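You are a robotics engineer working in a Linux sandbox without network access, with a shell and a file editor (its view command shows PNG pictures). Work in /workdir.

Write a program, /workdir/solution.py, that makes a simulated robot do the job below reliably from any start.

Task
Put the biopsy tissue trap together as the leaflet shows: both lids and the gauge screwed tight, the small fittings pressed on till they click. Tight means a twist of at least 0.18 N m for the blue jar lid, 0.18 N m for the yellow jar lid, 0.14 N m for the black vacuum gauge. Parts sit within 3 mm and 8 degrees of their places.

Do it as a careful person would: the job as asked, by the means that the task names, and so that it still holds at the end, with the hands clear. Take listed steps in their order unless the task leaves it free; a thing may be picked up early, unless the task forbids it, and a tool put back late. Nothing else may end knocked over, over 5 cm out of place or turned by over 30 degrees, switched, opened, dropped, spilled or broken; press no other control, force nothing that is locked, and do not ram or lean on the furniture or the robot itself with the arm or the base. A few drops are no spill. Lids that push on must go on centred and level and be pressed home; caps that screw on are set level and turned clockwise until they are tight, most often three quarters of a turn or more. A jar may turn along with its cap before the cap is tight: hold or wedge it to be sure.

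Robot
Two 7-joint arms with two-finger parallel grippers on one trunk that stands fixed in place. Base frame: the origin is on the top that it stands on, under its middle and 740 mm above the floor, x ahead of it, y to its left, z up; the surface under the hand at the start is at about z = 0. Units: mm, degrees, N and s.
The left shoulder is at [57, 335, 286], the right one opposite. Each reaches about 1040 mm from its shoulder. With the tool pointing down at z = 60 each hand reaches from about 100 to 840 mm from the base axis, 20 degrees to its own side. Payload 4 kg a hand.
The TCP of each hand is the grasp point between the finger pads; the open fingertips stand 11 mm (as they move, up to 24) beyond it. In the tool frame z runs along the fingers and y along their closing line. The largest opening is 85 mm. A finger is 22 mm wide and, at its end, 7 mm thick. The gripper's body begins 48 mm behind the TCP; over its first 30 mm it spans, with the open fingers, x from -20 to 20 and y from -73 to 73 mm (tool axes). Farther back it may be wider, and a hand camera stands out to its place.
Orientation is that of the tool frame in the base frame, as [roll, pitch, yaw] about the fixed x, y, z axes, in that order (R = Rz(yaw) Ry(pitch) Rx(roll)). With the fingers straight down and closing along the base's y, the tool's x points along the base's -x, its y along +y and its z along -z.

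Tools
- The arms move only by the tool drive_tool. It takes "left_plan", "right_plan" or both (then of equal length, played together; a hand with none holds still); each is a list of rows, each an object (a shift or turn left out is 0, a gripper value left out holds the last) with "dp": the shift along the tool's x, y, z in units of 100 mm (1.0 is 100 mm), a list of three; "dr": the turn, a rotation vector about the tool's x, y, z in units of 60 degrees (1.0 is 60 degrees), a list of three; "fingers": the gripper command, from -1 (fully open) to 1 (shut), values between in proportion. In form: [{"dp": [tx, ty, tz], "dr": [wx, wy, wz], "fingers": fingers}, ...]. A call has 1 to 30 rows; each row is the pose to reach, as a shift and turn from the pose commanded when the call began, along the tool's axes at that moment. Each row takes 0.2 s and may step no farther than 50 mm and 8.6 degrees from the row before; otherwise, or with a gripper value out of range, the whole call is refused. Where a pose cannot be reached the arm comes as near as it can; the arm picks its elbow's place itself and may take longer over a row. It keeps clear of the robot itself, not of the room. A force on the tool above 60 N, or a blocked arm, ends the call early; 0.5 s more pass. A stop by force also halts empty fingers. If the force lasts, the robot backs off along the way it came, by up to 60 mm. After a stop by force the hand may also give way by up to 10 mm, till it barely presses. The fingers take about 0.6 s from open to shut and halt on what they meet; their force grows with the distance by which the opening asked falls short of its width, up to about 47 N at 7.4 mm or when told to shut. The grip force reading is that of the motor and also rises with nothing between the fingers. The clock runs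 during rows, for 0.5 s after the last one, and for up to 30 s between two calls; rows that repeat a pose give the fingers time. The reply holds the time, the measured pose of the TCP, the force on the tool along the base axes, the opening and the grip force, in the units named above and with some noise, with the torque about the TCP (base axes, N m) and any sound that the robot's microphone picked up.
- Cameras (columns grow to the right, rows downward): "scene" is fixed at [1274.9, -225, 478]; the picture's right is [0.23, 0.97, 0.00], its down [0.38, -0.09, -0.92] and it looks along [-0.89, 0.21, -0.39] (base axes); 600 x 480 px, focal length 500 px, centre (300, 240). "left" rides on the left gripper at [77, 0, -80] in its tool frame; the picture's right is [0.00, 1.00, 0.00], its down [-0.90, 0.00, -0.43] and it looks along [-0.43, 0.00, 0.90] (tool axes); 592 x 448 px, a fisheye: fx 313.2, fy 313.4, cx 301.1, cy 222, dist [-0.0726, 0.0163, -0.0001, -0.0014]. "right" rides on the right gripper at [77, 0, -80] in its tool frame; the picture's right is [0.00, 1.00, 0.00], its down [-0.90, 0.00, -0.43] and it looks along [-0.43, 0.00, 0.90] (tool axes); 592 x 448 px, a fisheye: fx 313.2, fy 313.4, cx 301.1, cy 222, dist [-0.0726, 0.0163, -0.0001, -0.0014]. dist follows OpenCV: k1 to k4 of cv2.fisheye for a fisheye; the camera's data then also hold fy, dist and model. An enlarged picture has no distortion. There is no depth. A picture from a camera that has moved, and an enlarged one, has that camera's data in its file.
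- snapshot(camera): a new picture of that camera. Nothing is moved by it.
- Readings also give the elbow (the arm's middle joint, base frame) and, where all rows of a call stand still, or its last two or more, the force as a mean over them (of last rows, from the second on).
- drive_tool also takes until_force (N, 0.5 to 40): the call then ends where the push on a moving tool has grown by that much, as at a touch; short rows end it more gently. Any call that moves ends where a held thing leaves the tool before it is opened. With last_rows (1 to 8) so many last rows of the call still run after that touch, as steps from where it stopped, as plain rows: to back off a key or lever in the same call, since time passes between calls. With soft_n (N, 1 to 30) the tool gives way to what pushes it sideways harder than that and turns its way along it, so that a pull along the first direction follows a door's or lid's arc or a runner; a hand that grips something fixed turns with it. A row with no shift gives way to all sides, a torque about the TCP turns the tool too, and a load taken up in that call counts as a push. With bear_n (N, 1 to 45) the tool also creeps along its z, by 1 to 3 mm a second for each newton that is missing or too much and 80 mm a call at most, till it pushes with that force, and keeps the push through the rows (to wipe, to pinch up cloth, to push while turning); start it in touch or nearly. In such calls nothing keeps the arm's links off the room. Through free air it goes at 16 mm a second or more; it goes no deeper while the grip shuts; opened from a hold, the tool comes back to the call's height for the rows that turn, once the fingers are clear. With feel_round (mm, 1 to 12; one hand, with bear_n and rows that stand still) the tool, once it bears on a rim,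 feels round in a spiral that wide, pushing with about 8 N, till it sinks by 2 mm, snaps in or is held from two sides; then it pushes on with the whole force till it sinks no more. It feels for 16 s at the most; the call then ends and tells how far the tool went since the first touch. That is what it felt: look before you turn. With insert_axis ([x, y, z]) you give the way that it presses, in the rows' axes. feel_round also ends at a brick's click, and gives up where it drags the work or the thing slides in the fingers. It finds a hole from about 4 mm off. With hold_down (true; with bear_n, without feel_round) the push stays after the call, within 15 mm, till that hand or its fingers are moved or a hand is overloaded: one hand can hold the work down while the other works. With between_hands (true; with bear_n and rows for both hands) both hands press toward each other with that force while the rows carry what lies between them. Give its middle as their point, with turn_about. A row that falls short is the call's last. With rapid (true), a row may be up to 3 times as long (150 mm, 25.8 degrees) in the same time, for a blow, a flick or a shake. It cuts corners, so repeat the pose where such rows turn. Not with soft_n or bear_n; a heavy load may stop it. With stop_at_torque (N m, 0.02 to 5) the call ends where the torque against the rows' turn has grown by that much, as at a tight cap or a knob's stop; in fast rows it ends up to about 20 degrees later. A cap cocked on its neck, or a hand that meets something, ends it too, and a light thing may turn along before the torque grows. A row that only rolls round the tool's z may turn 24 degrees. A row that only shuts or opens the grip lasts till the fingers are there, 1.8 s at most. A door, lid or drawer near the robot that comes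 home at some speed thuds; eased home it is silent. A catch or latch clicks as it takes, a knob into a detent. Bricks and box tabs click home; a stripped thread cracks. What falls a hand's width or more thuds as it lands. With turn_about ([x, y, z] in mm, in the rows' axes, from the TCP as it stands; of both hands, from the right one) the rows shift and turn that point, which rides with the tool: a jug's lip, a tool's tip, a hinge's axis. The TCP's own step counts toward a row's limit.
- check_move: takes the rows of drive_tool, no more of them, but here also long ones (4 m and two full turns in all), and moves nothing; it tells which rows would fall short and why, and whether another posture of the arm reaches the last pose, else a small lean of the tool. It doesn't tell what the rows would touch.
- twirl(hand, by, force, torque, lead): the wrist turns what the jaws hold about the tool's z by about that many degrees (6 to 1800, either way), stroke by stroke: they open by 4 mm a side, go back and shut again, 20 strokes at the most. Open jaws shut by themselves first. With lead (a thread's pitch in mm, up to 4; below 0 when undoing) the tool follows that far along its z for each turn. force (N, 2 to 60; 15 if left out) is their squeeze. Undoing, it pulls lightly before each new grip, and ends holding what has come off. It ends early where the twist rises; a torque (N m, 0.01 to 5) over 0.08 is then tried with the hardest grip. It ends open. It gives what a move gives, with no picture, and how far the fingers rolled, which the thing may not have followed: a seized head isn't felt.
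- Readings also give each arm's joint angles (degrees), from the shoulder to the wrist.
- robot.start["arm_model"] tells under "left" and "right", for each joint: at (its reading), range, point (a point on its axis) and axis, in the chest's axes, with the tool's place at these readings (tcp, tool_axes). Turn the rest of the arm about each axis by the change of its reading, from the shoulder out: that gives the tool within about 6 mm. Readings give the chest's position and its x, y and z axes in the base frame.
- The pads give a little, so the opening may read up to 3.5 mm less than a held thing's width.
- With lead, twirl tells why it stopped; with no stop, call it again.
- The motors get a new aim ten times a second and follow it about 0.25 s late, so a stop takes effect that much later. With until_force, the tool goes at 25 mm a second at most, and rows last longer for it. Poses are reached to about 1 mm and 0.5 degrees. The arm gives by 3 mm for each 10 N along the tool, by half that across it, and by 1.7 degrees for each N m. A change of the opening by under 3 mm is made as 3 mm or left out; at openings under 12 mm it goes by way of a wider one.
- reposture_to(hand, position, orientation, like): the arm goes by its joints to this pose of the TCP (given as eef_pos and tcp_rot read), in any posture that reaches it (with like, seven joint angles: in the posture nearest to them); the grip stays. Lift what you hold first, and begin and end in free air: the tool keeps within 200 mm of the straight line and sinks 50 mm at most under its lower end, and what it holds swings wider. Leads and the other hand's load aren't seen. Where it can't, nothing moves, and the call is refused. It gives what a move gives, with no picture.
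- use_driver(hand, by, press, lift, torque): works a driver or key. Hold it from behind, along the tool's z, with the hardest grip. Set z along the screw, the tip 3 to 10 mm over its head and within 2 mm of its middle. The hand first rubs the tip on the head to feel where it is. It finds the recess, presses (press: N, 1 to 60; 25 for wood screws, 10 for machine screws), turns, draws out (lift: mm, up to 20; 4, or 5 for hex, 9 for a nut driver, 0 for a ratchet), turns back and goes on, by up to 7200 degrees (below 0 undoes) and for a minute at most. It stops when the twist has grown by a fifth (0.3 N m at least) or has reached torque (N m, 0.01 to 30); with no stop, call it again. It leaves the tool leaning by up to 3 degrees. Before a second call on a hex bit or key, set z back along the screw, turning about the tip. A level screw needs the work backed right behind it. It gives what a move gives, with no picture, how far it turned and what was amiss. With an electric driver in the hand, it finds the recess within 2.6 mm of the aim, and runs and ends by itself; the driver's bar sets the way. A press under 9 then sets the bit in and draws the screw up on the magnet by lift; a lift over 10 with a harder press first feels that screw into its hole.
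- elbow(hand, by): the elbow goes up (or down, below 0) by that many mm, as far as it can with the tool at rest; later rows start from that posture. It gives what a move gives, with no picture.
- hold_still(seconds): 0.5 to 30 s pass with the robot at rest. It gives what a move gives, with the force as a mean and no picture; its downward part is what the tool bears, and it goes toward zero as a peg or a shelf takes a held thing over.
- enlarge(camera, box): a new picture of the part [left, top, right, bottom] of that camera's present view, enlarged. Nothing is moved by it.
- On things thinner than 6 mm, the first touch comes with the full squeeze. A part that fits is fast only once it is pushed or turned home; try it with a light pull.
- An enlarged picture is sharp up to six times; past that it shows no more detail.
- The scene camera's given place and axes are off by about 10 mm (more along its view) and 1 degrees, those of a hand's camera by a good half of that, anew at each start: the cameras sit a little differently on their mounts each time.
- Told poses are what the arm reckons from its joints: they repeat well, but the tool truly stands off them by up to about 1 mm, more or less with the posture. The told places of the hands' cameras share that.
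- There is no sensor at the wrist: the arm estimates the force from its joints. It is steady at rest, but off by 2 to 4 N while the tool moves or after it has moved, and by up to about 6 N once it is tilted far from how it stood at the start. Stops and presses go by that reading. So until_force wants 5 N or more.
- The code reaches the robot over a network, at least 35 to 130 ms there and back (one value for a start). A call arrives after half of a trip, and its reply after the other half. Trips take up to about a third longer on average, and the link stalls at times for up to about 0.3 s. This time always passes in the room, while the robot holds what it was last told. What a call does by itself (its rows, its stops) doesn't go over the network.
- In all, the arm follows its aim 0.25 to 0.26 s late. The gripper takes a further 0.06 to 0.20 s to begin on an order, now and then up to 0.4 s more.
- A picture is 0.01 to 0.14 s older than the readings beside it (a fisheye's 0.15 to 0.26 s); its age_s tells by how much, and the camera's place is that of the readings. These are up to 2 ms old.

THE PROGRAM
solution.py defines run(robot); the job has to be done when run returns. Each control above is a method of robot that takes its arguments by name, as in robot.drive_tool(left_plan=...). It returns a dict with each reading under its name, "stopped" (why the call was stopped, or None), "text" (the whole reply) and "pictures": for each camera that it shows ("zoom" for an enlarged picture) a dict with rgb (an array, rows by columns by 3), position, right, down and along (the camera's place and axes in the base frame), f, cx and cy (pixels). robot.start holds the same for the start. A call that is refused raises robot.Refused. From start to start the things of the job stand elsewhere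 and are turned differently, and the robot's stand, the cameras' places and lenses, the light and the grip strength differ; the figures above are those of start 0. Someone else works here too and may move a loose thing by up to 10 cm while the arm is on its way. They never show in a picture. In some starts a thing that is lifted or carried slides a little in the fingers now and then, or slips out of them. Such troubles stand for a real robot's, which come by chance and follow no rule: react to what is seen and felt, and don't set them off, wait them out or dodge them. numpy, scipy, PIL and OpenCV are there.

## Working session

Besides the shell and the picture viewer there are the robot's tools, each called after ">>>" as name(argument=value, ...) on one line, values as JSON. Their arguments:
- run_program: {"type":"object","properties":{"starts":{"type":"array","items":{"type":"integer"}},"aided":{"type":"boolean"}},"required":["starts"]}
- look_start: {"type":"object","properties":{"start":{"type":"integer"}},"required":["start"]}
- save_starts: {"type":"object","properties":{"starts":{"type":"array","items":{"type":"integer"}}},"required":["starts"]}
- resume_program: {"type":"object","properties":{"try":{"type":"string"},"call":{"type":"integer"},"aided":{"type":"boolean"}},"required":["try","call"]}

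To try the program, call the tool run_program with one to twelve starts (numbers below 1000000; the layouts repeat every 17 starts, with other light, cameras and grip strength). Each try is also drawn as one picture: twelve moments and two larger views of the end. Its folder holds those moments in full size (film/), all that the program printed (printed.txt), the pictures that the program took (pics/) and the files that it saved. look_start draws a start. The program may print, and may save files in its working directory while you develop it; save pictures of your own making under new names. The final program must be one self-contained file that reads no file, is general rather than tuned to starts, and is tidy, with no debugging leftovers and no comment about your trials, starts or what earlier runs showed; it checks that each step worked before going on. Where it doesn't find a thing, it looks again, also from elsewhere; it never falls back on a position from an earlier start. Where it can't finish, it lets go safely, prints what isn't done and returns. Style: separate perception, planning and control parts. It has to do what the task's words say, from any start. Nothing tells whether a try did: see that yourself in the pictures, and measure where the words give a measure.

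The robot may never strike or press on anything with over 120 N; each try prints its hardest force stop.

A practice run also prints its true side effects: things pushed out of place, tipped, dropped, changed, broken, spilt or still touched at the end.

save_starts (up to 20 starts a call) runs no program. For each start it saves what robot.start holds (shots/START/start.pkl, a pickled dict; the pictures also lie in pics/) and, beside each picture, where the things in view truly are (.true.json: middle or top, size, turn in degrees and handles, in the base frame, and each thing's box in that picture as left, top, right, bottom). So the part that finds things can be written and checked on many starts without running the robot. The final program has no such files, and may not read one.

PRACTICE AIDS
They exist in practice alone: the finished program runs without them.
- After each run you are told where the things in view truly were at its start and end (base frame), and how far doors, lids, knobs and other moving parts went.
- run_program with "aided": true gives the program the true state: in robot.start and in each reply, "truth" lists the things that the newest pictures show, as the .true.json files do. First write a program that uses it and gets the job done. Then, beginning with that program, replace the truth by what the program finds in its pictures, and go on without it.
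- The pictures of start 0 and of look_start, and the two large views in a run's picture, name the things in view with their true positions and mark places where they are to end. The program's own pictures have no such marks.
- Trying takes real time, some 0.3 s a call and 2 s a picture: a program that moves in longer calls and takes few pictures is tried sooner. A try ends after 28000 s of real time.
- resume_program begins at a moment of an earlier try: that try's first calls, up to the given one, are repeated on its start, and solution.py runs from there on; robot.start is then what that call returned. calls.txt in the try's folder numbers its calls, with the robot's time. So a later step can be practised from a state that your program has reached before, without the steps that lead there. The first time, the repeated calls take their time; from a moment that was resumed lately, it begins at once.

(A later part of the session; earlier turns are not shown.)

```bash
cd /workdir && cat src/e_control.py && cat src/z_debug.py
```

```text
# ======================================================================================
# Control
# ======================================================================================

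CREEP, GIVE = 0.1, 0.15  # mm that the tool moves sideways per N along it, and per N across it


class Slipped(Trouble):
    """The held part has left the fingers."""


class Link:
    """The connection to the robot: its latest readings and the sounds heard so far."""

    def __init__(self, robot):
        self.robot, self.readings, self.sounds = robot, dict(robot.start), []

    def call(self, tool, **arguments):
        try:
            reply = getattr(self.robot, tool)(**arguments)
        except self.robot.Refused as refusal:
            raise Trouble(f"{tool} was refused: {refusal}") from refusal
        self.readings.update(reply)
        self.sounds += [line for line in reply["text"].splitlines() if line.startswith("heard")]
        return reply

    def clicked_since(self, mark):
        return any("snap" in sound or "click" in sound for sound in self.sounds[mark:])


class Arm:
    """One arm with its gripper and its camera."""

    def __init__(self, link, name, side):
        self.link, self.name, self.side = link, name, side
        self.camera = Camera()
        self.lens = Picture(link.robot.start["pictures"][name], Camera())
        self.lens_at = self.pose.inverse @ self.lens.told
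        self.aim = self.pose  # the pose that the arm was last told to take
        self.part, self.held = None, None  # what it holds, and its pose in the tool's frame
        self.width = 0.0  # the opening at its last grip

    def reading(self, key):
        return self.link.readings[f"{self.name}_{key}"]

    @property
    def pose(self):
        angles = Rotation.from_euler("xyz", self.reading("tcp_rot"), degrees=True)
        return Pose(angles.as_matrix(), self.reading("eef_pos"))

    @property
    def opening(self):
        return float(np.clip(self.reading("opening"), 0, OPEN))

    @property
    def yaw(self):
        return yaw_and_lean(self.pose)[0]

    @property
    def load(self):
        """The points of what it holds, in the tool's frame."""
        return self.part and self.held @ self.part.shape.points

    @property
    def contorted(self):
        """Whether the wrist has got into a posture from which planned routes would not work."""
        twist, flex = self.reading("joint angles")[4:6]
        return flex < -20 or abs(twist) > 150

    def _drive(self, rows, **options):
        """Plays rows; gives why they ended early, or None."""
        stop = self.link.call("drive_tool", **{f"{self.name}_plan": rows}, **options)["stopped"]
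        if self.part and ("left the tool" in (stop or "") or self.opening < self.width - 6):
            self.aim = self.pose
            raise Slipped(f"the {self.part.name} slipped out of the fingers")
        return stop

    def _row(self, pose):
        step = self.aim.inverse @ pose
        return {"dp": (step.p / 100).tolist(), "dr": (turn_of(step.R) / 60).tolist()}

    def follow(self, poses, stride=40.0, opening=None, **options):
        """Moves through poses in rows at most a stride long; gives why it stopped, or None."""
        dense = []
        for start, end in zip([self.aim] + poses, poses):
            change = turn_of(start.R.T @ end.R)
            count = int(np.ceil(max(norm(end.p - start.p) / stride, norm(change) / 7.5, 1e-9)))
            dense += [Pose(start.R @ turn(*share * change), start.p + share * (end.p - start.p))
                      for share in np.arange(1, count + 1) / count]
        for first in range(0, len(dense), 30):
            chunk = dense[first:first + 30]
            rows = [self._row(pose) for pose in chunk]
            if opening is not None:
                rows[0]["fingers"] = 1 - 2 * opening / OPEN
            stop, reached = self._drive(rows, **options), self.pose
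            miss, twist = reached.p - chunk[-1].p, turn_of(reached.R @ chunk[-1].R.T)
            # The aim is not reported; while the arm runs free it is pulled toward the readings.
            self.aim = reached if stop or norm(miss) > 3 else Pose(
                turn(*0.35 * twist) @ chunk[-1].R, chunk[-1].p + 0.35 * miss)
            if stop:
                return stop
        return None

    def move(self, poses, stride=40.0, opening=None, within=5.0):
        """Moves through free air and comes to rest, at most `within` from the last pose."""
        stop = self.follow(poses + poses[-1:], stride, opening)
        if not stop and 3 < norm(self.pose.p - poses[-1].p) < 12:
            stop = self.follow(poses[-1:] * 2)
        if stop:
            raise Trouble(f"the {self.name} hand was stopped on its way: {stop}")
        if norm(self.pose.p - poses[-1].p) > within:
            raise Trouble(f"the {self.name} hand fell short of its goal")

    def centre(self, pose, within=0.35):
        """Comes down onto a pose, again if need be, till the hand is right over it."""
        for _ in range(4):
            self.move([pose])
            if norm((self.pose.p - pose.p)[:2]) < within:
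                return
            self.move([pose.raised(3)])
        self.move([pose])

    def feel(self, pose, force=6.0, stride=3.0):
        """Moves slowly toward a pose; True if it meets something first."""
        stop = self.follow([pose], stride, until_force=force)
        return stop is not None or norm(self.pose.p - pose.p) > 3

    def set_fingers(self, opening):
        self._drive([{"fingers": 1 - 2 * float(opening) / OPEN}] * 2)

    def grip(self, part, width):
        self.set_fingers(0)
        self.width = self.opening
        if not width - 4 < self.opening < width + 2.5:
            raise Trouble(f"the fingers shut to {self.opening:.0f} mm on the {part.name}")

    def lift(self, height):
        """Lifts what it has gripped; False if that is too heavy for a part and stays put."""
        start, borne = self.aim, self.reading("ft_force")[2]
        self.follow([start.raised(height / 2)] * 3)
        light = self.reading("ft_force")[2] > min(borne, 0) - 5
        self.move([start.raised(height * light)], 12)
        return light

    def release(self, opening):
        self.part = self.held = None
        self.set_fingers(opening)

    def bear(self, force, rows=4, shift=(0, 0, 0), **options):
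        """Pushes along the tool with a force, and moves aside by `shift` meanwhile."""
        row = {"dp": (self.pose.R.T @ shift / 100).tolist()}
        self._drive([row] * rows, bear_n=force, **options)
        self.aim = self.pose

    def press(self, force):
        """Raises a downward push to a force and keeps it straight."""
        # Pushing makes the arm creep away from its shoulder, so it is drawn back by as much.
        inward = unit((shoulder(self.side) - self.pose.p) * [1, 1, 0])
        load = np.array(self.reading("ft_force"))
        self.bear(force, shift=CREEP * (force - load[2]) * inward + GIVE * load * [1, 1, 0])

    def feel_round(self, force, radius):
        """Pushes straight down and feels round for the hole or the pin under the held part."""
        self._drive([{}] * 3, bear_n=force, feel_round=radius,
                    insert_axis=(self.pose.R.T @ -UP).tolist())
        self.bear(2)

    def wiggle(self, force, radius):
        """Pushes along the tool while it goes round a small circle, so that a cap drops home."""
        shifts = [self.pose.R.T @ heading(angle) * radius for angle in range(0, 541, 45)]
        self._drive([{"dp": (shift / 100).tolist()} for shift in shifts] + [{}] * 2, bear_n=force)
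        self.aim = self.pose

    def roll(self, angle, stride, **options):
        """Turns the tool about its axis; gives how far it went and whether it was stopped."""
        before, count = self.reading("joint angles")[6], int(np.ceil(abs(angle) / stride))
        rows = [{"dr": [0, 0, float(angle * k / count / 60)]} for k in range(1, count + 1)]
        start = self.pose
        stop = self._drive(rows, **options)
        self.aim = self.pose
        went = turn_of(start.R.T @ self.pose.R)[2]
        guess = np.sign(angle) * abs(self.reading("joint angles")[6] - before)
        return guess + wrap(went - guess), stop is not None

    def lift_elbow(self):
        """Brings the elbow back up if it has sunk."""
        if self.reading("elbow")[2] < posture(self.side, self.pose)[1][2] - 25:
            self.link.call("elbow", hand=self.name, by=400)

    def reposture(self, pose):
        angles = Rotation.from_matrix(pose.R).as_euler("xyz", degrees=True)
        self.link.call("reposture_to", hand=self.name, position=pose.p.tolist(),
                       orientation=angles.tolist(), like=posture(self.side, pose)[0].tolist())
        self.aim = self.pose

    def _picture(self, data, screens):
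        own = [(block, self.pose) for block in finger_blocks(self.opening)]
        return Picture(data, self.camera, own + list(screens))

    def snapshot(self, screens=()):
        data = self.link.call("snapshot", camera=self.name)["pictures"][self.name]
        return self._picture(data, screens)

    def enlarge(self, box, screens=()):
        box = [float(edge) for edge in box]
        data = self.link.call("enlarge", camera=self.name, box=box)["pictures"]["zoom"]
        return self._picture(data, screens)

    def panorama(self, screens=()):
        """A picture, and the two halves of its free part enlarged."""
        halves = [self.enlarge([left, 30, left + 230, 260], screens) for left in (70, 300)]
        return [self.snapshot(screens)] + halves

    def zoom(self, points, margin, screens=()):
        """An enlarged picture of some points and a margin around them."""
        local = (self.pose @ self.lens_at @ self.camera.mount).inverse @ points
        pixels, size = self.lens.pixels(local), np.array(self.lens.rgb.shape[1::-1])
        half = np.ptp(pixels, axis=0).max() / 2 + margin * self.lens.focal[0] / norm(local).mean()
        half = np.clip(half, 40, 0.4 * size.min())
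        middle = np.clip((pixels.min(0) + pixels.max(0)) / 2, half, size - half)
        return self.enlarge(np.r_[middle - half, middle + half], screens)


# ---- development only ----
import pickle, time, os, functools
np.set_printoptions(precision=1, suppress=True, linewidth=200)
RESUME = None
LOG = open("log.txt", "w", buffering=1)
STATE = dict(calls=0, job=None, truth={}, shots=0)
def say(*a, loud=False):
    j = STATE["job"]; line = f"[{STATE['calls']} {j.link.readings.get('clock', 0):.0f}] " + " ".join(str(x) for x in a)
    LOG.write(line + "\n")
    if loud: print(line)
def flat(x):
    if isinstance(x, Pose): return ("Pose", x.R, x.p)
    if isinstance(x, dict): return {k: flat(v) for k, v in x.items()}
    if isinstance(x, list): return [flat(v) for v in x]
    return x
def unflat(x):
    if isinstance(x, tuple) and len(x) == 3 and isinstance(x[0], str) and x[0] == "Pose": return Pose(x[1], x[2])
    if isinstance(x, dict): return {k: unflat(v) for k, v in x.items()}
    if isinstance(x, list): return [unflat(v) for v in x]
    return x
def hook(owner, name):
    def deco(f):
        old = getattr(owner, name) if not isinstance(owner, dict) else owner[name]
        new = functools.wraps(old)(lambda *a, **k: f(old, *a, **k))
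        owner.__setitem__(name, new) if isinstance(owner, dict) else setattr(owner, name, new)
    return deco
def true_of(name):
    c = [t for n, t in STATE["truth"].items() if all(w in n for w in name.split()) and not (name == "float" and "cage" in n)]
    return c[0] if c else None
def versus(part, pose):
    t = true_of(part.name)
    return f"err {pose @ (0, 0, part.shape.height / 2) - t['centre']} tilt {pose.tilt:.1f}/{t['tilt']}" if t and pose else ""
def shot(tag, pic, items):
    im = np.ascontiguousarray(pic.rgb[..., ::-1]).copy()
    for (shape, pose), col in zip(items, [(255, 0, 255), (0, 255, 255), (0, 0, 255), (255, 255, 0)]):
        if pose is None: continue
        pts = seen_outline(shape, pose, pic, max(.4, 4 / pic.scale(pose.p)))[0]
        for u in (pic.project(pose @ pts) + .5).astype(int):
            if 0 <= u[0] < im.shape[1] - 1 and 0 <= u[1] < im.shape[0] - 1: im[u[1]:u[1] + 1, u[0]:u[0] + 2] = col
    cv2.imwrite(f"o{STATE['calls']:04d}_{tag.replace(' ', '_')}.jpg", im, [1, 88])
@hook(Link, "call")
def _(old, self, tool, **k):
    STATE["calls"] += 1
    r = old(self, tool, **k)
    for t in r.get("truth") or []:
        o = STATE["truth"].get(t["name"])
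        if o and any(w in t["name"] for w in ("leaflet", "stand", "tray")) and "centre" in t and norm(np.subtract(o["centre"], t["centre"])) > 0.8: say("MOVED", t["name"], np.subtract(t["centre"], o["centre"]))
        STATE["truth"][t["name"]] = t
    if tool in ("elbow", "reposture_to"): say("   ", tool, k["hand"], np.array(r[k["hand"] + "_joint angles"]), r[k["hand"] + "_elbow"], r["stopped"] or "")
    if tool == "drive_tool":
        h = "left" if "left_plan" in k else "right"
        o = "right" if h == "left" else "left"
        extra = [l[:110] for l in r["text"].split("\n") if not l.startswith(("clock", "left_", "right_", "chest")) and "joints allow" not in l]
        say("   ", h[0], len(k[h + "_plan"]), {a: b for a, b in k.items() if "plan" not in a and a != "insert_axis"} or "", np.array(r[h + "_eef_pos"]), "F", np.array(r[h + "_ft_force"]), "Mz", r[h + "_moment"][2], *(["other", np.array(r[o + "_ft_force"]), r[o + "_moment"][2]] if STATE["job"].hold or STATE.get("both") else []), "op", r[h + "_opening"], "J", np.round(r[h + "_joint angles"][2:]).astype(int), "E", int(r[h + "_elbow"][2]), *extra)
    return r
@hook(Arm, "centre")
def _(old, self, pose, *a):
    n = STATE["calls"]; old(self, pose, *a); say("centre", STATE["calls"] - n, np.round(self.pose.p - pose.p, 2).tolist(), "rot", turn_of(self.pose.R @ pose.R.T))
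@hook(Scene, "check_part")
def _(old, self, part, picture, anew):
    before = self.loose[part.name]; ok = old(self, part, picture, anew); pose = self.loose[part.name]
    say("check_part", part.name, ok, f"{match(part.shape, pose, [picture], 1.0)[0]:.2f}", "moved", pose.p - before.p, versus(part, pose))
    shot("look " + part.name, picture, [(part.shape, pose)]); return ok
@hook(Scene, "check_stand")
def _(old, self, pictures, **k):
    before = self.stand; ok = old(self, pictures, **k)
    views = [p.behind(self.things(["stand", "trays"])) for p in pictures]
    say("check_stand", ok, f"{match(STAND, self.stand, views, 1.0)[0]:.2f}", self.stand.p, f"yaw {bearing(self.stand.R[:, 0]):.1f}", "moved", self.stand.p - before.p); return ok
@hook(Scene, "read_part")
def _(old, self, part, pictures, near=None, *a):
    old(self, part, pictures, near, *a); pose = self.loose.get(part.name)
    say("read_part", part.name, near, pose and pose.p, versus(part, pose), loud=near is not None or pose is None)
@hook(globals(), "find_held")
def _(old, part, tool, held, picture):
    s, pose = old(part, tool, held, picture); new = tool.inverse @ pose
    say("held", part.name, f"{s:.2f}", "foot", new.p, "moved", new.p - held.p, "rot", turn_of(new.R @ held.R.T), versus(part, pose))
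    shot("held " + part.name, picture, [(part.shape, pose)]); return s, pose
@hook(Scene, "seat_for")
def _(old, self, part, spin, picture):
    seat = old(self, part, spin, picture); say("seat", part.name, self.stand.inverse @ seat.p - part.seat)
    c = [(PARTS[n].shape, (self.stand @ self.mounted[n]).shifted((seat.p - (self.stand @ self.mounted[n]).p) * [1, 1, 0] * (len(part.carriers) == 1))) for n in part.carriers]
    shot("seat " + part.name, picture, [(STAND, self.stand)] + c); return seat
@hook(Scene, "find_mounted")
def _(old, self, part, picture):
    s, pose = old(self, part, picture); say("mounted", part.name, f"{s:.2f}", pose and self.stand.inverse @ pose.p - part.seat, versus(part, pose))
    shot("mounted " + part.name, picture, [(part.shape, pose)]); return s, pose
@hook(Job, "insert")
def _(old, self, part, seat, groping):
    ok = old(self, part, seat, groping); a = self.arm; d = (a.pose @ a.held).p - seat.p
    say("insert", part.name, ok, "foot-seat", d, "F", np.array(a.reading("ft_force")), loud=not ok); return ok
@hook(Job, "stroke")
def _(old, self, part, start, angle, push, *a, **k):
    r = old(self, part, start, angle, push, *a, **k); say("stroke", part.name, f"{angle:.0f} at {push}: {r[0]:.0f}", r[1]); return r
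def rel(job, part, tag):
    if not STATE["truth"]: return
    job.link.call("snapshot", camera="scene"); l, j = true_of(part.name), true_of((*part.carriers, "stand")[0])
    r = l["yaw"] - j["yaw"]; first = STATE.setdefault("rel" + part.name, r)
    say("REL", part.name, tag, f"rel {wrap(r):.0f} left {wrap(r - first + 360 * part.turns):.0f} jar {j['yaw']:.0f} lid z {l['foot_top_z']} tilt {l['tilt']}", loud=tag == "end" or (tag == "down" and not part.carriers))
@hook(Job, "screw_down")
def _(old, self, part, *a, **k):
    rel(self, part, "start"); old(self, part, *a, **k); rel(self, part, "down")
@hook(Job, "wind_tight")
def _(old, self, part):
    h = self.hold; say("hold", h.side, f"yaw {bearing(h.pose.axis):.0f}", h.pose.p); old(self, part); rel(self, part, "end")
@hook(Job, "take")
def _(old, self, part, grip):
    y, l = yaw_and_lean(grip.pose); say("take", part.name, self.arm.name, f"yaw {y:.0f} lean {norm(l):.0f} op {grip.opening}", grip.then and f"then {grip.then.tilt:.0f}"); old(self, part, grip)
@hook(Job, "recover")
def _(old, self, trouble):
    say("TROUBLE", trouble); print(f"   at call {STATE['calls']}"); old(self, trouble)
@hook(Job, "complete")
def _(old, self, part):
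    if RESUME and part.name in STATE["skip"]: return True
    pickle.dump(flat(dict(scene=vars(self.scene), side=self.arm.side, calls=STATE["calls"], cams={s: vars(a.camera) for s, a in self.arms.items()},
        aims={s: a.aim for s, a in self.arms.items()}, start=STATE["start"])), open(f"state_{list(PARTS).index(part.name):02d}.pkl", "wb"))
    say("=====", part.name, f"real {time.time() - STATE['t0']:.0f}"); return old(self, part)
@hook(Job, "survey")
def _(old, self):
    if not RESUME: old(self)
    for a in self.arms.values(): say("mount", a.name, a.camera.mount.p, turn_of(a.camera.mount.R), a.camera.gain)
@hook(Job, "take_stations")
def _(old, self):
    if not RESUME: old(self)
def run(robot):
    STATE["t0"] = time.time()
    if RESUME:
        d = unflat(pickle.load(open(RESUME, "rb"))); now = dict(robot.start); STATE["start"] = d["start"]
        class Proxy:
            start = d["start"]
            def __getattr__(self, k): return getattr(robot, k)
        job = Job(Proxy()); vars(job.scene).update(d["scene"]); job.arm = job.arms[d["side"]]; STATE["calls"] = d["calls"]
        job.link.readings.update(robot.hold_still(seconds=0.5)); STATE["calls"] += 1
        for s, a in job.arms.items(): vars(a.camera).update(d["cams"][s]); a.aim = d["aims"][s]
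        STATE["skip"] = list(PARTS)[:int(RESUME[-6:-4])]
    else:
        STATE["start"] = {k: v for k, v in robot.start.items()}; job = Job(robot)
    STATE["job"] = job
    if "experiment" in globals(): return experiment(job)
    undone = job.run()
    say("END undone", undone, f"real {time.time() - STATE['t0']:.0f}", loud=True)
```

```bash
cd /workdir && cat src/d_planning.py
```

```text
# ======================================================================================
# Planning
# ======================================================================================

UPPER_ARM, FOREARM, HAND = 420.8, 314.3, 309.5
CAMERA_AT = np.array([77.0, 0.0, -80.0])
LEFT, RIGHT = 1, -1
OPEN = 85.0
HIGH = 380.0     # a height at which the hands are well above everything on the table
SIDEWAYS = 62.0  # the lean from which on a hand counts as coming from the side
CAP_PLAY = 12.0  # how much wider than a cap the fingers open between two strokes
SAG = 50.0       # how far the elbow may sink below its planned place
WINDING = 30.0   # the length of a stroke beside the hand that holds the jar


def shoulder(side):
    return SHOULDER * [1, side, 1]


def tool_pose(point, yaw, pitch=0.0, roll=0.0):
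    """The tool pointing down with its camera toward `yaw`; a positive pitch lifts the camera."""
    return Pose(turn(z=yaw) @ np.diag([1.0, -1, -1]) @ turn(y=pitch) @ turn(x=roll), point)


def station(side, x, y):
    """The pose from which a hand's camera looks down on a place; y counts toward its own side."""
    axes = tool_pose((0, 0, 0), 0, 10)
    return axes.shifted(np.array([x, side * y, 470.0]) - axes @ CAMERA_AT)


def parked(side):
    """Where a hand waits while the other one is at work."""
    return station(side, 420, 400)


def yaw_and_lean(pose):
    """Splits the tool's orientation into a yaw and a following lean about a level axis."""
    axis = np.cross(UP, -pose.axis)
    lean = unit(axis) * np.degrees(np.arctan2(norm(axis), -pose.axis[2]))
    return bearing((turn(*-lean) @ pose.R)[:, 0]), lean


def fingertips(opening):
    """How far the fingertips stand beyond the TCP."""
    return np.sqrt(57.15 ** 2 - (opening / 2 - 5.5) ** 2) - 32.9


def finger_blocks(opening):
    half, tip = opening / 2, fingertips(opening)
    return [block for side in (-1, 1) for block in (
        Block((-12, 12), (side * (half - 0.5), side * (half + 15)), (tip - 38, tip + 1)),
        Block((-20, 20), (side * half, side * (half + 33)), (tip - 60, tip - 37)))]


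@lru_cache
def hand_spheres(opening):
    """Spheres (x, y, z, radius) in the tool's frame that make up the hand, and its fingers."""
    half, tip = opening / 2, fingertips(opening)
    fingers = [(9, half + 2, tip - 2, 2), (9, half + 5, tip - 2, 2),
               (3, half + 3.5, tip - 3.5, 3.5), (7.5, half + 4.5, tip - 7, 4),
               (9.5, half + 4, tip - 15, 2), (9.5, half + 4, tip - 27, 2)]
    fingers += [(4.5, half + 7, tip - back, 7.2) for back in (13, 22, 31)]
    links = [(6, half + 10, tip - 42, 9), (6, half + 25, tip - 51, 9), (12, half + 4, tip - 48, 8),
             (12, half / 2 + 7, -62, 9), (0, max(half + 28, 46), -56, 13), (0, 56, -76, 17),
             (0, 22, -82, 26)]
    body = [(0, 0, -112, 42), (0, 0, -145, 46), (0, 0, -185, 47), (0, 0, -225, 47),
            (0, 0, -265, 48), (0, 0, -HAND, 55), (82, 0, -92, 22), (55, 0, -110, 15),
            (-47, 0, -83, 18), (-47, 0, -104, 18), (62, 26, -146, 29), (62, -26, -146, 29)]
    mirrors = lattice([-1, 1], [-1, 1], [1], [1])[:, None]
    return (np.vstack([np.unique((links * mirrors).reshape(-1, 4), axis=0), body]),
            (fingers * mirrors).reshape(-1, 4))


def posture(side, pose):
    """The joint angles that reach a pose with the elbow up, and the elbow's place.

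    The wrist is bent down for a hand that comes from above, and up for one that comes sideways.
    """
    reach = pose.p - HAND * pose.axis - shoulder(side)
    cosine = (reach @ reach - UPPER_ARM ** 2 - FOREARM ** 2) / (2 * UPPER_ARM * FOREARM)
    bend = np.arccos(np.clip(cosine, -1, 1))
    lift = (np.arctan2(norm(reach[:2]), reach[2])
            - np.arctan2(FOREARM * np.sin(bend), UPPER_ARM + FOREARM * np.cos(bend)))
    swing, (lift, bend) = turn(z=bearing(reach)), np.degrees([lift, bend])
    wrist = (swing @ turn(y=lift + bend)).T @ pose.R @ np.diag([-1.0, -1, 1])
    way = -1 if pose.tilt < 180 - SIDEWAYS else 1
    joints = [-side * bearing(reach), lift, 0.0, bend, side * bearing(way * wrist[:, 2]),
              way * np.degrees(np.arccos(np.clip(wrist[2, 2], -1, 1))),
              side * bearing(way * wrist[2] * [-1, 1, 1])]
    return np.array(joints), shoulder(side) + UPPER_ARM * (swing @ turn(y=lift))[:, 2]


def arm_spheres(side, pose, opening):
    """Spheres in the base frame that make up a whole arm; those of the fingers come last."""
    elbow, wrist = posture(side, pose)[1] - SAG * UP, pose.p - HAND * pose.axis
    links = np.r_[np.linspace(shoulder(side), elbow, 10)[3:], np.linspace(elbow, wrist, 6)[1:-1]]
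    hand = np.vstack(hand_spheres(opening))
    return np.r_[np.c_[links, np.full(len(links), 50.0)], np.c_[pose @ hand[:, :3], hand[:, 3]]]


def strain(side, pose):
    """Zero for a comfortable pose, more near the joints' ends, infinite beyond reach."""
    joints = posture(side, pose)[0]
    swing, (bend, twist, flex, roll) = joints[0], np.abs(joints[3:])
    excess = np.array([(swing - 35) / 60, (55 - bend) / 35, (bend - 125) / 17, (twist - 80) / 60,
                       (35 - flex) / 23, (flex - 100) / 13, (roll - 100) / 45])
    return np.inf if excess.max() > 1 else 6 * np.sum(np.maximum(excess, 0) ** 2)


@dataclass
class Option:
    """A pose that one hand could take, with its opening and what speaks against it."""

    side: int
    pose: Pose
    opening: float
    cost: float = 0.0
    then: Pose = None   # the pose that the part at hand is to be left in
    width: float = 0.0  # of what the fingers shut on


class Planner:
    """Chooses poses and routes that keep a hand, and what it holds, off the known things."""

    ROOMY = 22.0

    def __init__(self, scene, without=(), load=None, hold=None):
        """`load` has the points of a held part; `hold` is the option that the other hand keeps."""
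        self.scene, self.tree = scene, cKDTree(scene.points(without), balanced_tree=False)
        self.load = np.zeros((0, 3)) if load is None else load[::max(1, len(load) // 70)]
        self.other_arm = {side: arm_spheres(-side, parked(-side), OPEN) + [0, 0, 0, 15]
                          for side in (LEFT, RIGHT)}
        if hold:
            self.other_arm[-hold.side] = arm_spheres(hold.side, hold.pose, hold.width)

    def clearance(self, side, poses, opening, grazing=False):
        """Per pose, the smallest gap; when `grazing`, the fingers may come near the table."""
        spheres = np.array([np.r_[arm_spheres(side, pose, opening),
                                  np.pad(pose @ self.load, ((0, 0), (0, 1)))] for pose in poses])
        centres, radii = spheres[..., :3], spheres[0, :, 3]
        gaps = np.empty(centres.shape[:2])
        for group in (radii < 10, radii >= 10):
            gaps[:, group] = self.tree.query(
                centres[:, group], distance_upper_bound=radii[group].max() + self.ROOMY)[0]
        other = self.other_arm[side]
        apart = cdist(centres.reshape(-1, 3), other[:, :3]) - other[:, 3]
        gaps = np.minimum(gaps, apart.min(1).reshape(gaps.shape))
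        counted = slice(-len(hand_spheres(opening)[1]) - len(self.load) if grazing else None)
        gaps[:, counted] = np.minimum(gaps[:, counted], centres[:, counted, 2] - TRAY_FLOOR)
        return np.minimum((gaps - radii).min(1), self.ROOMY)

    def choose(self, options, least=2.5, approach=(), accept=lambda option: True):
        """The best option that is in reach and clear, as are its poses `approach` farther back."""
        ranked = [(option.cost + strain(option.side, option.pose), option) for option in options]
        best, best_cost = None, np.inf
        for cost, option in sorted(ranked, key=lambda entry: entry[0]):
            if cost + 45 / self.ROOMY >= best_cost:
                break
            poses = [option.pose] + [backed(option.pose, way) for way in approach]
            gap = self.clearance(option.side, poses, option.opening, grazing=True).min()
            if (gap >= least and cost + 45 / gap < best_cost
                    and strain(option.side, poses[-1]) < np.inf and accept(option)):
                best, best_cost = option, cost + 45 / gap
        return best

    def route(self, side, start, goal, opening):
        """Poses from start to goal that pass low over whatever is in the way."""
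        best = self._over_things(side, arc(side, start, goal), opening)
        if best[0] < 0.7:
            inner = min(start.p, goal.p, key=lambda point: norm(point[:2]))
            hub = inner + 130 * heading(np.clip(bearing(inner), -45, 45))
            stops = [start, Pose(start.R, hub), Pose(goal.R, hub), goal]
            path = [pose for a, b in zip(stops, stops[1:]) for pose in arc(side, a, b)]
            best = max(best, self._over_things(side, path, opening), key=lambda entry: entry[0])
        return best[1]

    def _over_things(self, side, path, opening):
        """Lifts a path where needed; gives the share of the wanted gap that it keeps, and it."""
        way = progress(path, 1.0)
        first, last = np.maximum(self.clearance(side, [path[0], path[-1]], opening), 4) - 0.5
        wanted = np.minimum(np.minimum(first + 0.3 * way, last + 0.3 * (way[-1] - way)),
                            self.ROOMY - 0.5)
        lifts = np.zeros(len(path))
        for k, pose in enumerate(path[1:-1], 1):
            widest = -np.inf
            for lift in np.arange(0, 400 - pose.p[2], 12):
                bend, _, flex = posture(side, pose.raised(lift))[0][3:6]
                if lift and (bend < 15 or flex > 112):
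                    break
                gap = self.clearance(side, [pose.raised(lift)], opening)[0]
                if gap > widest + 1 or gap >= wanted[k]:
                    widest, lifts[k] = gap, lift
                if gap >= wanted[k]:
                    break
        heights = np.array([pose.p[2] for pose in path]) + lifts
        slope = np.maximum(np.abs(way - way[:, None]) - 30, 0)
        heights = (heights - 0.9 * slope).max(1)
        lifted = [pose.raised(height - pose.p[2]) for pose, height in zip(path, heights)]
        kept = (self.clearance(side, lifted, opening) / wanted).min()
        return kept, [lifted[0]] + lifted + [lifted[-1], path[-1]]

    def viewpoint(self, side, point, yaw, opening, distance=190.0, slant=6.0, spread_by=180):
        """A pose, with about that yaw, from which the hand's camera looks at a point."""
        options = []
        for twist, farther, off, pitch in lattice(np.arange(-spread_by, spread_by + 1, 20),
                                                  [0, 50, 120], [slant, slant + 17], [0, -15, 15]):
            axes = tool_pose((0, 0, 0), yaw + twist, pitch)
            aim = CAMERA_AT + (distance + farther) * turn(y=-off)[:, 2]
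            cost = abs(twist) / 25 + farther / 25 + (off - slant) / 8 + abs(pitch) / 6
            options.append(Option(side, axes.shifted(point - axes @ aim), opening, cost))
        screens = self.scene.screens() + [(block, Pose()) for block in TRUNK_SCREENS]
        probes = point + lattice([-12, 12], [-12, 12], [0])

        def in_sight(option):
            eye = option.pose @ CAMERA_AT
            return not any(solid.blocks(pose.inverse @ probes, pose.inverse @ eye).any()
                           for solid, pose in screens)

        best = self.choose(options, 12, accept=in_sight)
        return best and best.pose

    def free_places(self, near, room=42.0):
        """Places on the table or a tray with room around them, the nearest first.

        Those by the table's edge, from where a part might roll off, come late.
        """
        inland = Plan.depth(self.scene.table)
        places = Plan.cells.reshape(*Plan.size, 2)[::6, ::6][inland[::6, ::6] > room + 20]
        places = np.c_[places, [self.scene.floor(place) for place in places]]
        places = places[self.tree.query(places + 8 * UP)[0] > room]
        places = places[Plan.at(self.scene.open_cells(), places)]
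        risk = np.maximum(140 - Plan.at(inland, places), 0) * (places[:, 2] == 0)
        return places[np.argsort(norm(places - near) + 4 * risk)]


def progress(path, lever):
    """How far along a path each of its poses lies; a degree of turn counts as `lever` mm."""
    return np.cumsum([norm(b.p - a.p) + lever * norm(turn_of(a.R.T @ b.R))
                      for a, b in zip(path[:1] + path, path)])


def legs(path):
    """Cuts a path into legs within which the elbow cannot sink far."""
    numbered = zip(progress(path, 8.0) // 480, path)
    return [[pose for _, pose in leg] for _, leg in groupby(numbered, key=lambda entry: entry[0])]


def backed(pose, way):
    """The pose that the tool comes from: back along its axis and, if it leans, higher."""
    return pose.shifted(way * unit(UP - pose.axis))


def arc(side, start, goal):
    """Poses from start to goal on a curve about the shoulder, never across the wrist's end."""
    def polar(pose):
        radial = pose.p - shoulder(side)
        yaw, lean = yaw_and_lean(pose)
        swing = bearing(radial)
        return np.r_[swing, norm(radial[:2]), pose.p[2], wrap(yaw - swing), lean]

    first, last = polar(start), polar(goal)
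    change = np.abs(last - first)
    count = int(np.ceil(max(norm(goal.p - start.p) / 25, (change[3] + norm(change[4:])) / 12, 1)))
    poses = []
    for swing, radius, height, twist, *lean in np.linspace(first, last, count + 1):
        point = shoulder(side) * [1, 1, 0] + radius * heading(swing) + height * UP
        poses.append(tool_pose(point, swing + twist).turned(turn(*lean), point))
    return poses


def gripping(point, axes, width, overhang):
    """The tool, turned as `axes`, with its fingertips `overhang` beyond a point between them."""
    return Pose(axes.R, point + (overhang - fingertips(width)) * axes.axis)


def above(pose, openings, point, normal):
    """The pose, moved along a plane's normal just so far that the fingertips clear the plane."""
    corners = pose @ np.vstack([lattice([-11, 11], [-half - 7, half + 7], [fingertips(2 * half)])
                                for half in np.divide(openings, 2)])
    return pose.shifted(max(0.0, 1.6 - ((corners - point) @ normal).min()) * normal)


def openings(width):
    """Openings with which to come at something, each with its cost."""
    return [(min(width + 20, OPEN), 0.0), (width + 13, 1.5), (width + 8, 5.0)]


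def grips(tool, width, cost, then=None):
    """The options of either hand to take something in that pose."""
    return [Option(side, tool, opening, cost + extra, then, width)
            for side in (LEFT, RIGHT) for opening, extra in openings(width)]


def upright_grips(part, pose):
    """Ways to take a standing part from above."""
    if part.round:
        for yaw, pitch in lattice(np.arange(0, 360, 10), [0, -10, 10, -20, 20]):
            axes = tool_pose(pose.p, yaw, pitch)
            tool = gripping(pose @ (0, 0, part.tips + 5), axes, part.width, 5)
            yield from grips(above(tool, [part.width], pose.p, UP), part.width, abs(pitch) / 1.5)
        return
    leans = [0, -10, 10, -20, 20, -30, 30]
    for flip, along, pitch, roll in lattice([-90, 90], [0, -14, 14], leans, leans):
        axes = tool_pose(pose.p, flip, pitch, roll)
        tool = gripping(np.array([0, along, part.waist]), axes, part.width, part.waist - part.tips)
        yield from grips(pose @ tool, part.width, abs(along) / 3 + np.hypot(pitch, roll) / 3)


def righting_grips(part, pose, floor):
    """Ways to take a toppled part and turn it as near upright as one move can.

    The hand slants toward the part's top, so that it slants the other way afterwards.
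    """
    angle = pose.tilt - min(rest.tilt for rest in part.rests if pose.tilt - rest.tilt < 105)
    for toward in range(0, 360, 20) if abs(pose.axis[2]) > 0.98 else [bearing(pose.axis)]:
        righted = pose.turned(turn(*angle * heading(toward - 90)), pose.p)
        for slant, flipped, along in lattice(np.arange(max(angle - 58, 0), 59, 3), [0, 1], [0, 4]):
            axes = tool_pose(pose.p, toward + 180 * flipped, slant if flipped else -slant)
            tool = gripping(pose @ (0, 0, part.waist + along), axes, part.width, 7)
            tool = above(tool, [part.width], floor * UP, UP)
            if righted.tilt < 20:
                tool = above(tool, [part.width], pose.p, pose.axis)
            yield from grips(tool, part.width, max(slant, angle - slant) / 8 + along / 2, righted)


def freeing_grips(part, pose, floor):
    """Ways to lift a toppled part out of a tight spot as it lies: across it, or by its ends."""
    toward, length = bearing(pose.axis), part.shape.height
    across = [(flip, pitch, roll, pose @ (0, 0, part.waist + along), part.width, abs(along) / 2)
              for flip, pitch, roll, along in lattice(
                  [0, 180], np.arange(-24, 37, 12), [0, -7, 7, -14, 14], [0, 4, -5, -10])]
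    by_ends = [(flip, pitch, 0, pose @ (0, 0, length / 2) + aside * heading(toward + 90), length,
                4 + abs(aside) / 2)
               for flip, pitch, aside in lattice([-90, 90], np.arange(-24, 37, 12), [0, -5, 5])]
    if length > 50 or abs(pose.axis[2]) > 0.2:
        by_ends = []
    for flip, pitch, roll, point, width, cost in across + by_ends:
        tool = gripping(point, tool_pose(point, toward + flip, pitch, roll), width, 7)
        for option in grips(tool, width, cost + abs(pitch) / 6 + abs(roll) / 2, pose):
            option.pose = above(tool, [width, option.opening], floor * UP, UP)
            if option.pose.p[2] - tool.p[2] < 5:
                yield option


def hover_height(part, pose, tool):
    """How far the tool has to back off for its fingertips to be well above a part."""
    lowest = min((tool @ (side, 0, fingertips(part.width)))[2] for side in (-11, 11))
    rise = (pose @ part.shape.points)[:, 2].max() + 14 - lowest
    return max(rise / unit(UP - tool.axis)[2], 25.0)


def coaxial(part):
    """The names of the things right under a part on the trap, which the fingers come close to."""
    stacked = [name for name, other in PARTS.items() if other.seat[:2] == part.seat[:2]]
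    return ["stand", *stacked, *part.carriers]


def plan_pick(scene, part, hand_costs):
    """How to take a loose part so that it can then be mounted, or else be put down better."""
    pose = scene.loose[part.name]
    floor, planner = scene.floor(pose @ part.core), Planner(scene, [part.name])
    if pose.tilt < 20:
        kinds = [list(upright_grips(part, pose))]
    else:
        kinds = [list(righting_grips(part, pose, floor)), list(freeing_grips(part, pose, floor))]

    def useful(option):
        held = option.pose.inverse @ pose
        if option.then is None:
            return plan_seat(scene, part, option.side, held) is not None
        return plan_put_down(scene, part, option.side, held, option.then) is not None

    def clean(option):
        closing = np.linspace(option.width, option.opening, 4)[:-1]
        return all(planner.clearance(option.side, [option.pose], step, grazing=True)[0] > 0
                   for step in closing) and useful(option)

    for options in kinds:
        for option in options:
            option.cost += hand_costs[option.side]
    for least, accept in ((3.0, clean), (0.2, clean), (0.2, useful)):
        for options in kinds:
            best = planner.choose(options, least, approach=(12, 28, 50), accept=accept)
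            if best:
                return best
    raise Trouble(f"there is no way to take the {part.name}")


def plan_put_down(scene, part, side, held, rest):
    """How to set a held part down, tilted as `rest` is, in a free place not far from there."""
    def next_grip(pose):
        axes = tool_pose(pose.p, bearing(pose.axis), -40 * (pose.tilt > 20))
        return gripping(pose @ part.core, axes, part.width, 0)

    def handy(option):
        tool = next_grip(option.then)
        return option.then.tilt < 20 or (strain(side, tool) < 3 and planner.clearance(
            side, [tool], option.opening, grazing=True)[0] > 8)

    planner, tried = Planner(scene, [part.name]), []
    opening = min(np.ptp((held @ part.shape.points)[:, 1]) + 16, OPEN)
    near = 0.7 * rest.p + 0.3 * (shoulder(side) + 430 * heading(-15 * side))
    for place in planner.free_places(near):
        if len(tried) < 30 and all(norm(place - other) > 70 for other in tried):
            tried.append(place)
            poses = [set_down(part, pose, place) for pose in spun(rest, place, range(0, 360, 20))]
            options = [Option(side, pose @ held.inverse, opening, 0.0, pose)
                       for pose in poses]
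            options = [option for option in options if strain(side, option.pose) < 4]
            best = planner.choose(options, approach=(20, 50), accept=handy)
            if best:
                return best
    return None


def plan_seat(scene, part, side, held):
    """How to hold a part where it is let go of on the trap; None if there is no way."""
    poses = [scene.stand @ Pose(turn(z=spin), (*part.seat[:2], part.lowest))
             for spin in (range(0, 360, 10) if part.round else (90, 270))]
    options = [Option(side, pose @ held.inverse, opening, cost, pose)
               for pose in poses for opening, cost in openings(part.width)]
    return Planner(scene, coaxial(part)).choose(options, approach=(20, 45))


def plan_lookout(scene, part, held, option):
    """A pose a little short of an option, from which the camera sees past the held part."""
    load, lift = held @ part.shape.points, part.entry - part.lowest
    planner = Planner(scene, load=load)
    mouth = option.then.raised(lift) @ part.shape.points[part.shape.points[:, 2] < 1.5][::5]
    in_the_way = np.vstack([load, hand_spheres(part.width)[1][:, :3]])
    best = []
    for rise, back, aside in lattice([28, 42, 60, 85], [0, 15, 30, 45, 60], [0, -25, 25]):
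        shift = option.pose.R @ [-back, aside, 0] * [1, 1, 0]
        tool = option.pose.raised(lift + rise).shifted(shift)
        rays = unit(tool.inverse @ mouth - CAMERA_AT)
        hidden = (norm(np.cross((in_the_way - CAMERA_AT)[:, None], rays)).min(0) < 3).mean()
        tight = max(10 - planner.clearance(option.side, [tool], part.width)[0], 0)
        best.append((rise + back + 1.5 * abs(aside) + 150 * hidden + 40 * tight, tool))
    return min(best, key=lambda entry: entry[0])[1]


def plan_stroke(scene, part, side):
    """The yaw at which a hand best starts to turn a cap, and how far it can turn it at once."""
    point = scene.stand @ part.seat + (part.tips + fingertips(part.width) - 4) * UP
    yaws = bearing(point - shoulder(side)) + np.arange(135, -136, -5)
    poses = [tool_pose(point, yaw) for yaw in yaws]
    gaps = Planner(scene, coaxial(part)).clearance(side, poses, part.width + CAP_PLAY, grazing=True)
    free = (gaps > 3.5) & np.isfinite([strain(side, pose) for pose in poses])
    edges = np.flatnonzero(np.diff(np.r_[False, free, False])).reshape(-1, 2)
    first, after = max(edges, key=lambda run: run[1] - run[0], default=(0, 1))
    return yaws[first], yaws[first] - yaws[after - 1]


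def windings(part, hold):
    """Ways for the free hand to start a stroke on a lid: over the other's fingers, leaning away."""
    axis = hold.then.p * [1, 1, 0]
    for twist, pitch in lattice([0, -8, 8], [-20, -25, -32, 30, 35]):
        yaw = bearing(hold.pose.axis) + 180 * (pitch > 0) + WINDING / 2 + twist
        tool = gripping(axis + (part.seat[2] + 13) * UP, tool_pose(axis, yaw, pitch), part.width, 5)
        yield Option(-hold.side, tool, part.width + CAP_PLAY, abs(pitch) / 15 + abs(twist) / 2)


def plan_winding(scene, part, hold):
    """Where the free hand starts a stroke on a lid whose jar is held; None if there is no way."""
    planner = Planner(scene, coaxial(part), hold=hold)

    def can_turn(option):
        poses = [option.pose.turned(turn(z=-WINDING * share), hold.then.p) for share in (0.5, 1)]
        return (strain(option.side, poses[-1]) < np.inf
                and planner.clearance(option.side, poses, option.opening).min() >= 5)

    best = planner.choose(windings(part, hold), 5, approach=(20, 45), accept=can_turn)
    return best and best.pose


def way_down(hold):
    """The poses through which a hand comes down to the side of a jar."""
    hover = backed(hold.pose, 70)
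    return [hover.raised(rise) for rise in np.linspace(HIGH - hover.p[2], 0, 8)]


def plan_hold(scene, part, tried):
    """How a hand can hold the jar under a lid from the side, unlike the holds `tried`, or None."""
    lid, width = scene.stand @ scene.mounted[part.name], PARTS[part.carriers[0]].width
    planner, options = Planner(scene), []
    for side, yaw, pitch, height in lattice([LEFT, RIGHT], np.arange(0, 360, 5), [70, 65],
                                            np.arange(35, part.seat[2] - 18, 6.5)):
        point = np.r_[lid.p[:2], height]
        tool = gripping(point, tool_pose(point, yaw, pitch), width, 4)
        fresh = all(other.side != side or other.pose.axis @ tool.axis < 0.92 for other in tried)
        if fresh and strain(side, tool) < np.inf:
            hold = Option(int(side), tool, OPEN, then=lid, width=width)
            turner = min(way.cost + strain(way.side, way.pose) for way in windings(part, hold))
            options += [replace(hold, opening=opening, cost=cost + height / 10 + turner)
                        for opening, cost in openings(part.width)[:2]]

    def workable(hold):
        return (planner.clearance(hold.side, way_down(hold), hold.opening).min() > 12
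                and all(strain(hold.side, pose) < np.inf for pose in way_down(hold))
                and plan_winding(scene, part, hold))

    return planner.choose(options, 4, approach=(20, 45), accept=workable)


def plan_steadying(scene, tray, hold):
    """Where the free hand's shut fingertips can press a tray down, close to the other hand."""
    options = []
    for x, y, yaw, lean in lattice(np.arange(-90, 91, 15), np.arange(-120, 121, 15),
                                   np.arange(0, 360, 30), [0, 20]):
        point = tray @ (x, y, TRAY_FLOOR + lean / 5)
        away = (point - hold.pose.p) * [1, 1, 0]
        if 60 < norm(away) < 190:
            axes = tool_pose(point, yaw).turned(turn(*lean * heading(bearing(away) + 90)), point)
            options.append(Option(-hold.side, gripping(point, axes, 0, 0), 0, norm(away) / 15))
    best = Planner(scene, hold=hold).choose(options, 10, approach=(20, 45))
    if best is None:
        raise Trouble("there is no room to hold the tray down")
    return best.pose


def plan_push(scene, part, side, top, yaw):
    """The pose, with about that yaw, in which the shut fingertips touch the top of a fitting."""
    options = [Option(side, tool_pose(top + fingertips(0) * UP, yaw + twist), 0, abs(twist) / 60)
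               for twist in range(-180, 180, 10)]
    best = Planner(scene, coaxial(part)).choose(options, approach=(20, 45))
    if best is None:
        raise Trouble(f"there is no room to press the {part.name}")
    return best.pose


def set_down(part, pose, place):
    """The part, turned as in that pose, resting with its core over a place."""
    lowest = (pose @ part.shape.points)[:, 2].min()
    return pose.shifted(place - np.r_[(pose @ part.core)[:2], lowest])
```

```bash
cd /workdir && ls runs/038_start66 runs/038_start66/* | head -60; cat runs/038_start66/printed.txt | head -30; grep -n "tray_caught_on" -A22 src/c_perception.py
```

```text
runs/038_start66/calls.txt
runs/038_start66/film.png
runs/038_start66/log.txt
runs/038_start66/o0087_look_link_pipe.jpg
runs/038_start66/o0090_look_link_pipe.jpg
runs/038_start66/printed.txt
runs/038_start66/solution.py

runs/038_start66:
calls.txt
film
film.png
log.txt
o0087_look_link_pipe.jpg
o0090_look_link_pipe.jpg
pics
printed.txt
solution.py

runs/038_start66/film:
00_0s.png
01_23s.png
02_45s.png
03_77s.png
04_95s.png
05_116s.png
06_141s.png
07_169s.png
08_184s.png
09_186s.png
10_190s.png
11_204s.png

runs/038_start66/pics:
099_zoom.json
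099_zoom.png
106_zoom.json
106_zoom.png
107_left.json
107_left.png
110_zoom.json
110_zoom.png
123_scene.json
123_scene.png
125_scene.json
125_scene.png
127_scene.json
127_scene.png
129_scene.json
129_scene.png
131_scene.json
131_scene.png
133_scene.json
133_scene.png
135_scene.json
135_scene.png
137_scene.json
137_scene.png
[101 182] LIFT 1 0.19821614249403297 [-0.7, 9.0, -4.0] [-2.3, -15.4, 29.6] [258.0, 202.0, 6.0] [297.0, 355.0, 26.0]
[103 184] LIFT 2 2.4982161424940372 [-1.4, 18.1, -15.7] [-3.2, -18.3, 32.1] [258.0, 202.0, 7.0] [297.0, 354.0, 28.0]
[105 185] LIFT 3 7.498216142494037 [-1.6, 20.2, -15.8] [-4.3, -17.9, 32.4] [258.0, 201.0, 9.0] [297.0, 353.0, 33.0]
[107 186] LIFT 4 9.99821614249403 [-2.9, 18.8, -15.6] [-4.8, -18.7, 32.7] [258.0, 201.0, 10.0] [296.0, 353.0, 35.0]
[109 188] LIFT 5 12.198216142494033 [-5.3, 16.0, -15.6] [-4.6, -18.6, 32.0] [258.0, 201.0, 11.0] [296.0, 352.0, 38.0]
[111 189] LIFT 6 13.99821614249403 [-4.4, 10.1, -16.1] [-4.5, -17.9, 31.9] [258.0, 201.0, 11.0] [296.0, 351.0, 40.0]
[113 190] LIFT 7 16.49821614249403 [-4.1, 9.2, -17.4] [-5.0, -17.9, 33.4] [258.0, 202.0, 12.0] [296.0, 351.0, 42.0]
[115 192] LIFT 8 19.79821614249404 [-2.8, 2.9, -20.3] [-3.3, -14.3, 34.6] [259.0, 204.0, 14.0] [298.0, 352.0, 45.0]
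the link pipe does not come loose
[]
609:    def tray_caught_on(self, part):
610-        """The tray whose rim a loose part sits on, so that it may cling to it; or None."""
611-        points = self.loose[part.name] @ part.shape.points
612-        low = points[points[:, 2] < TRAY_RIM]
613-        for tray in self.trays:
614-            beyond = (np.abs(tray.inverse @ low)[:, :2] - TRAY_HALF).max(1)
615-            if (cdist(low[beyond > 0], low[beyond < -3]) < 6).any():
616-                return tray
617-        return None
618-
619-    def screens(self):
620-        return [(LEAFLET.solids[1], self.leaflet)] if self.leaflet else []
621-
622-    def screened(self, pictures):
623-        return [picture.behind(self.screens()) for picture in pictures]
624-
625-    def floor(self, place):
626-        """The height of what a thing at that place stands on."""
627-        tops = [(tray, TRAY_HALF, TRAY_FLOOR) for tray in self.trays]
628-        tops.append((self.stand, PLATE.high[:2], PLATE.high[2]))
629-        return max(height * (np.abs(pose.inverse @ [*place[:2], 0])[:2] < half).all()
630-                   for pose, half, height in tops)
631-
```

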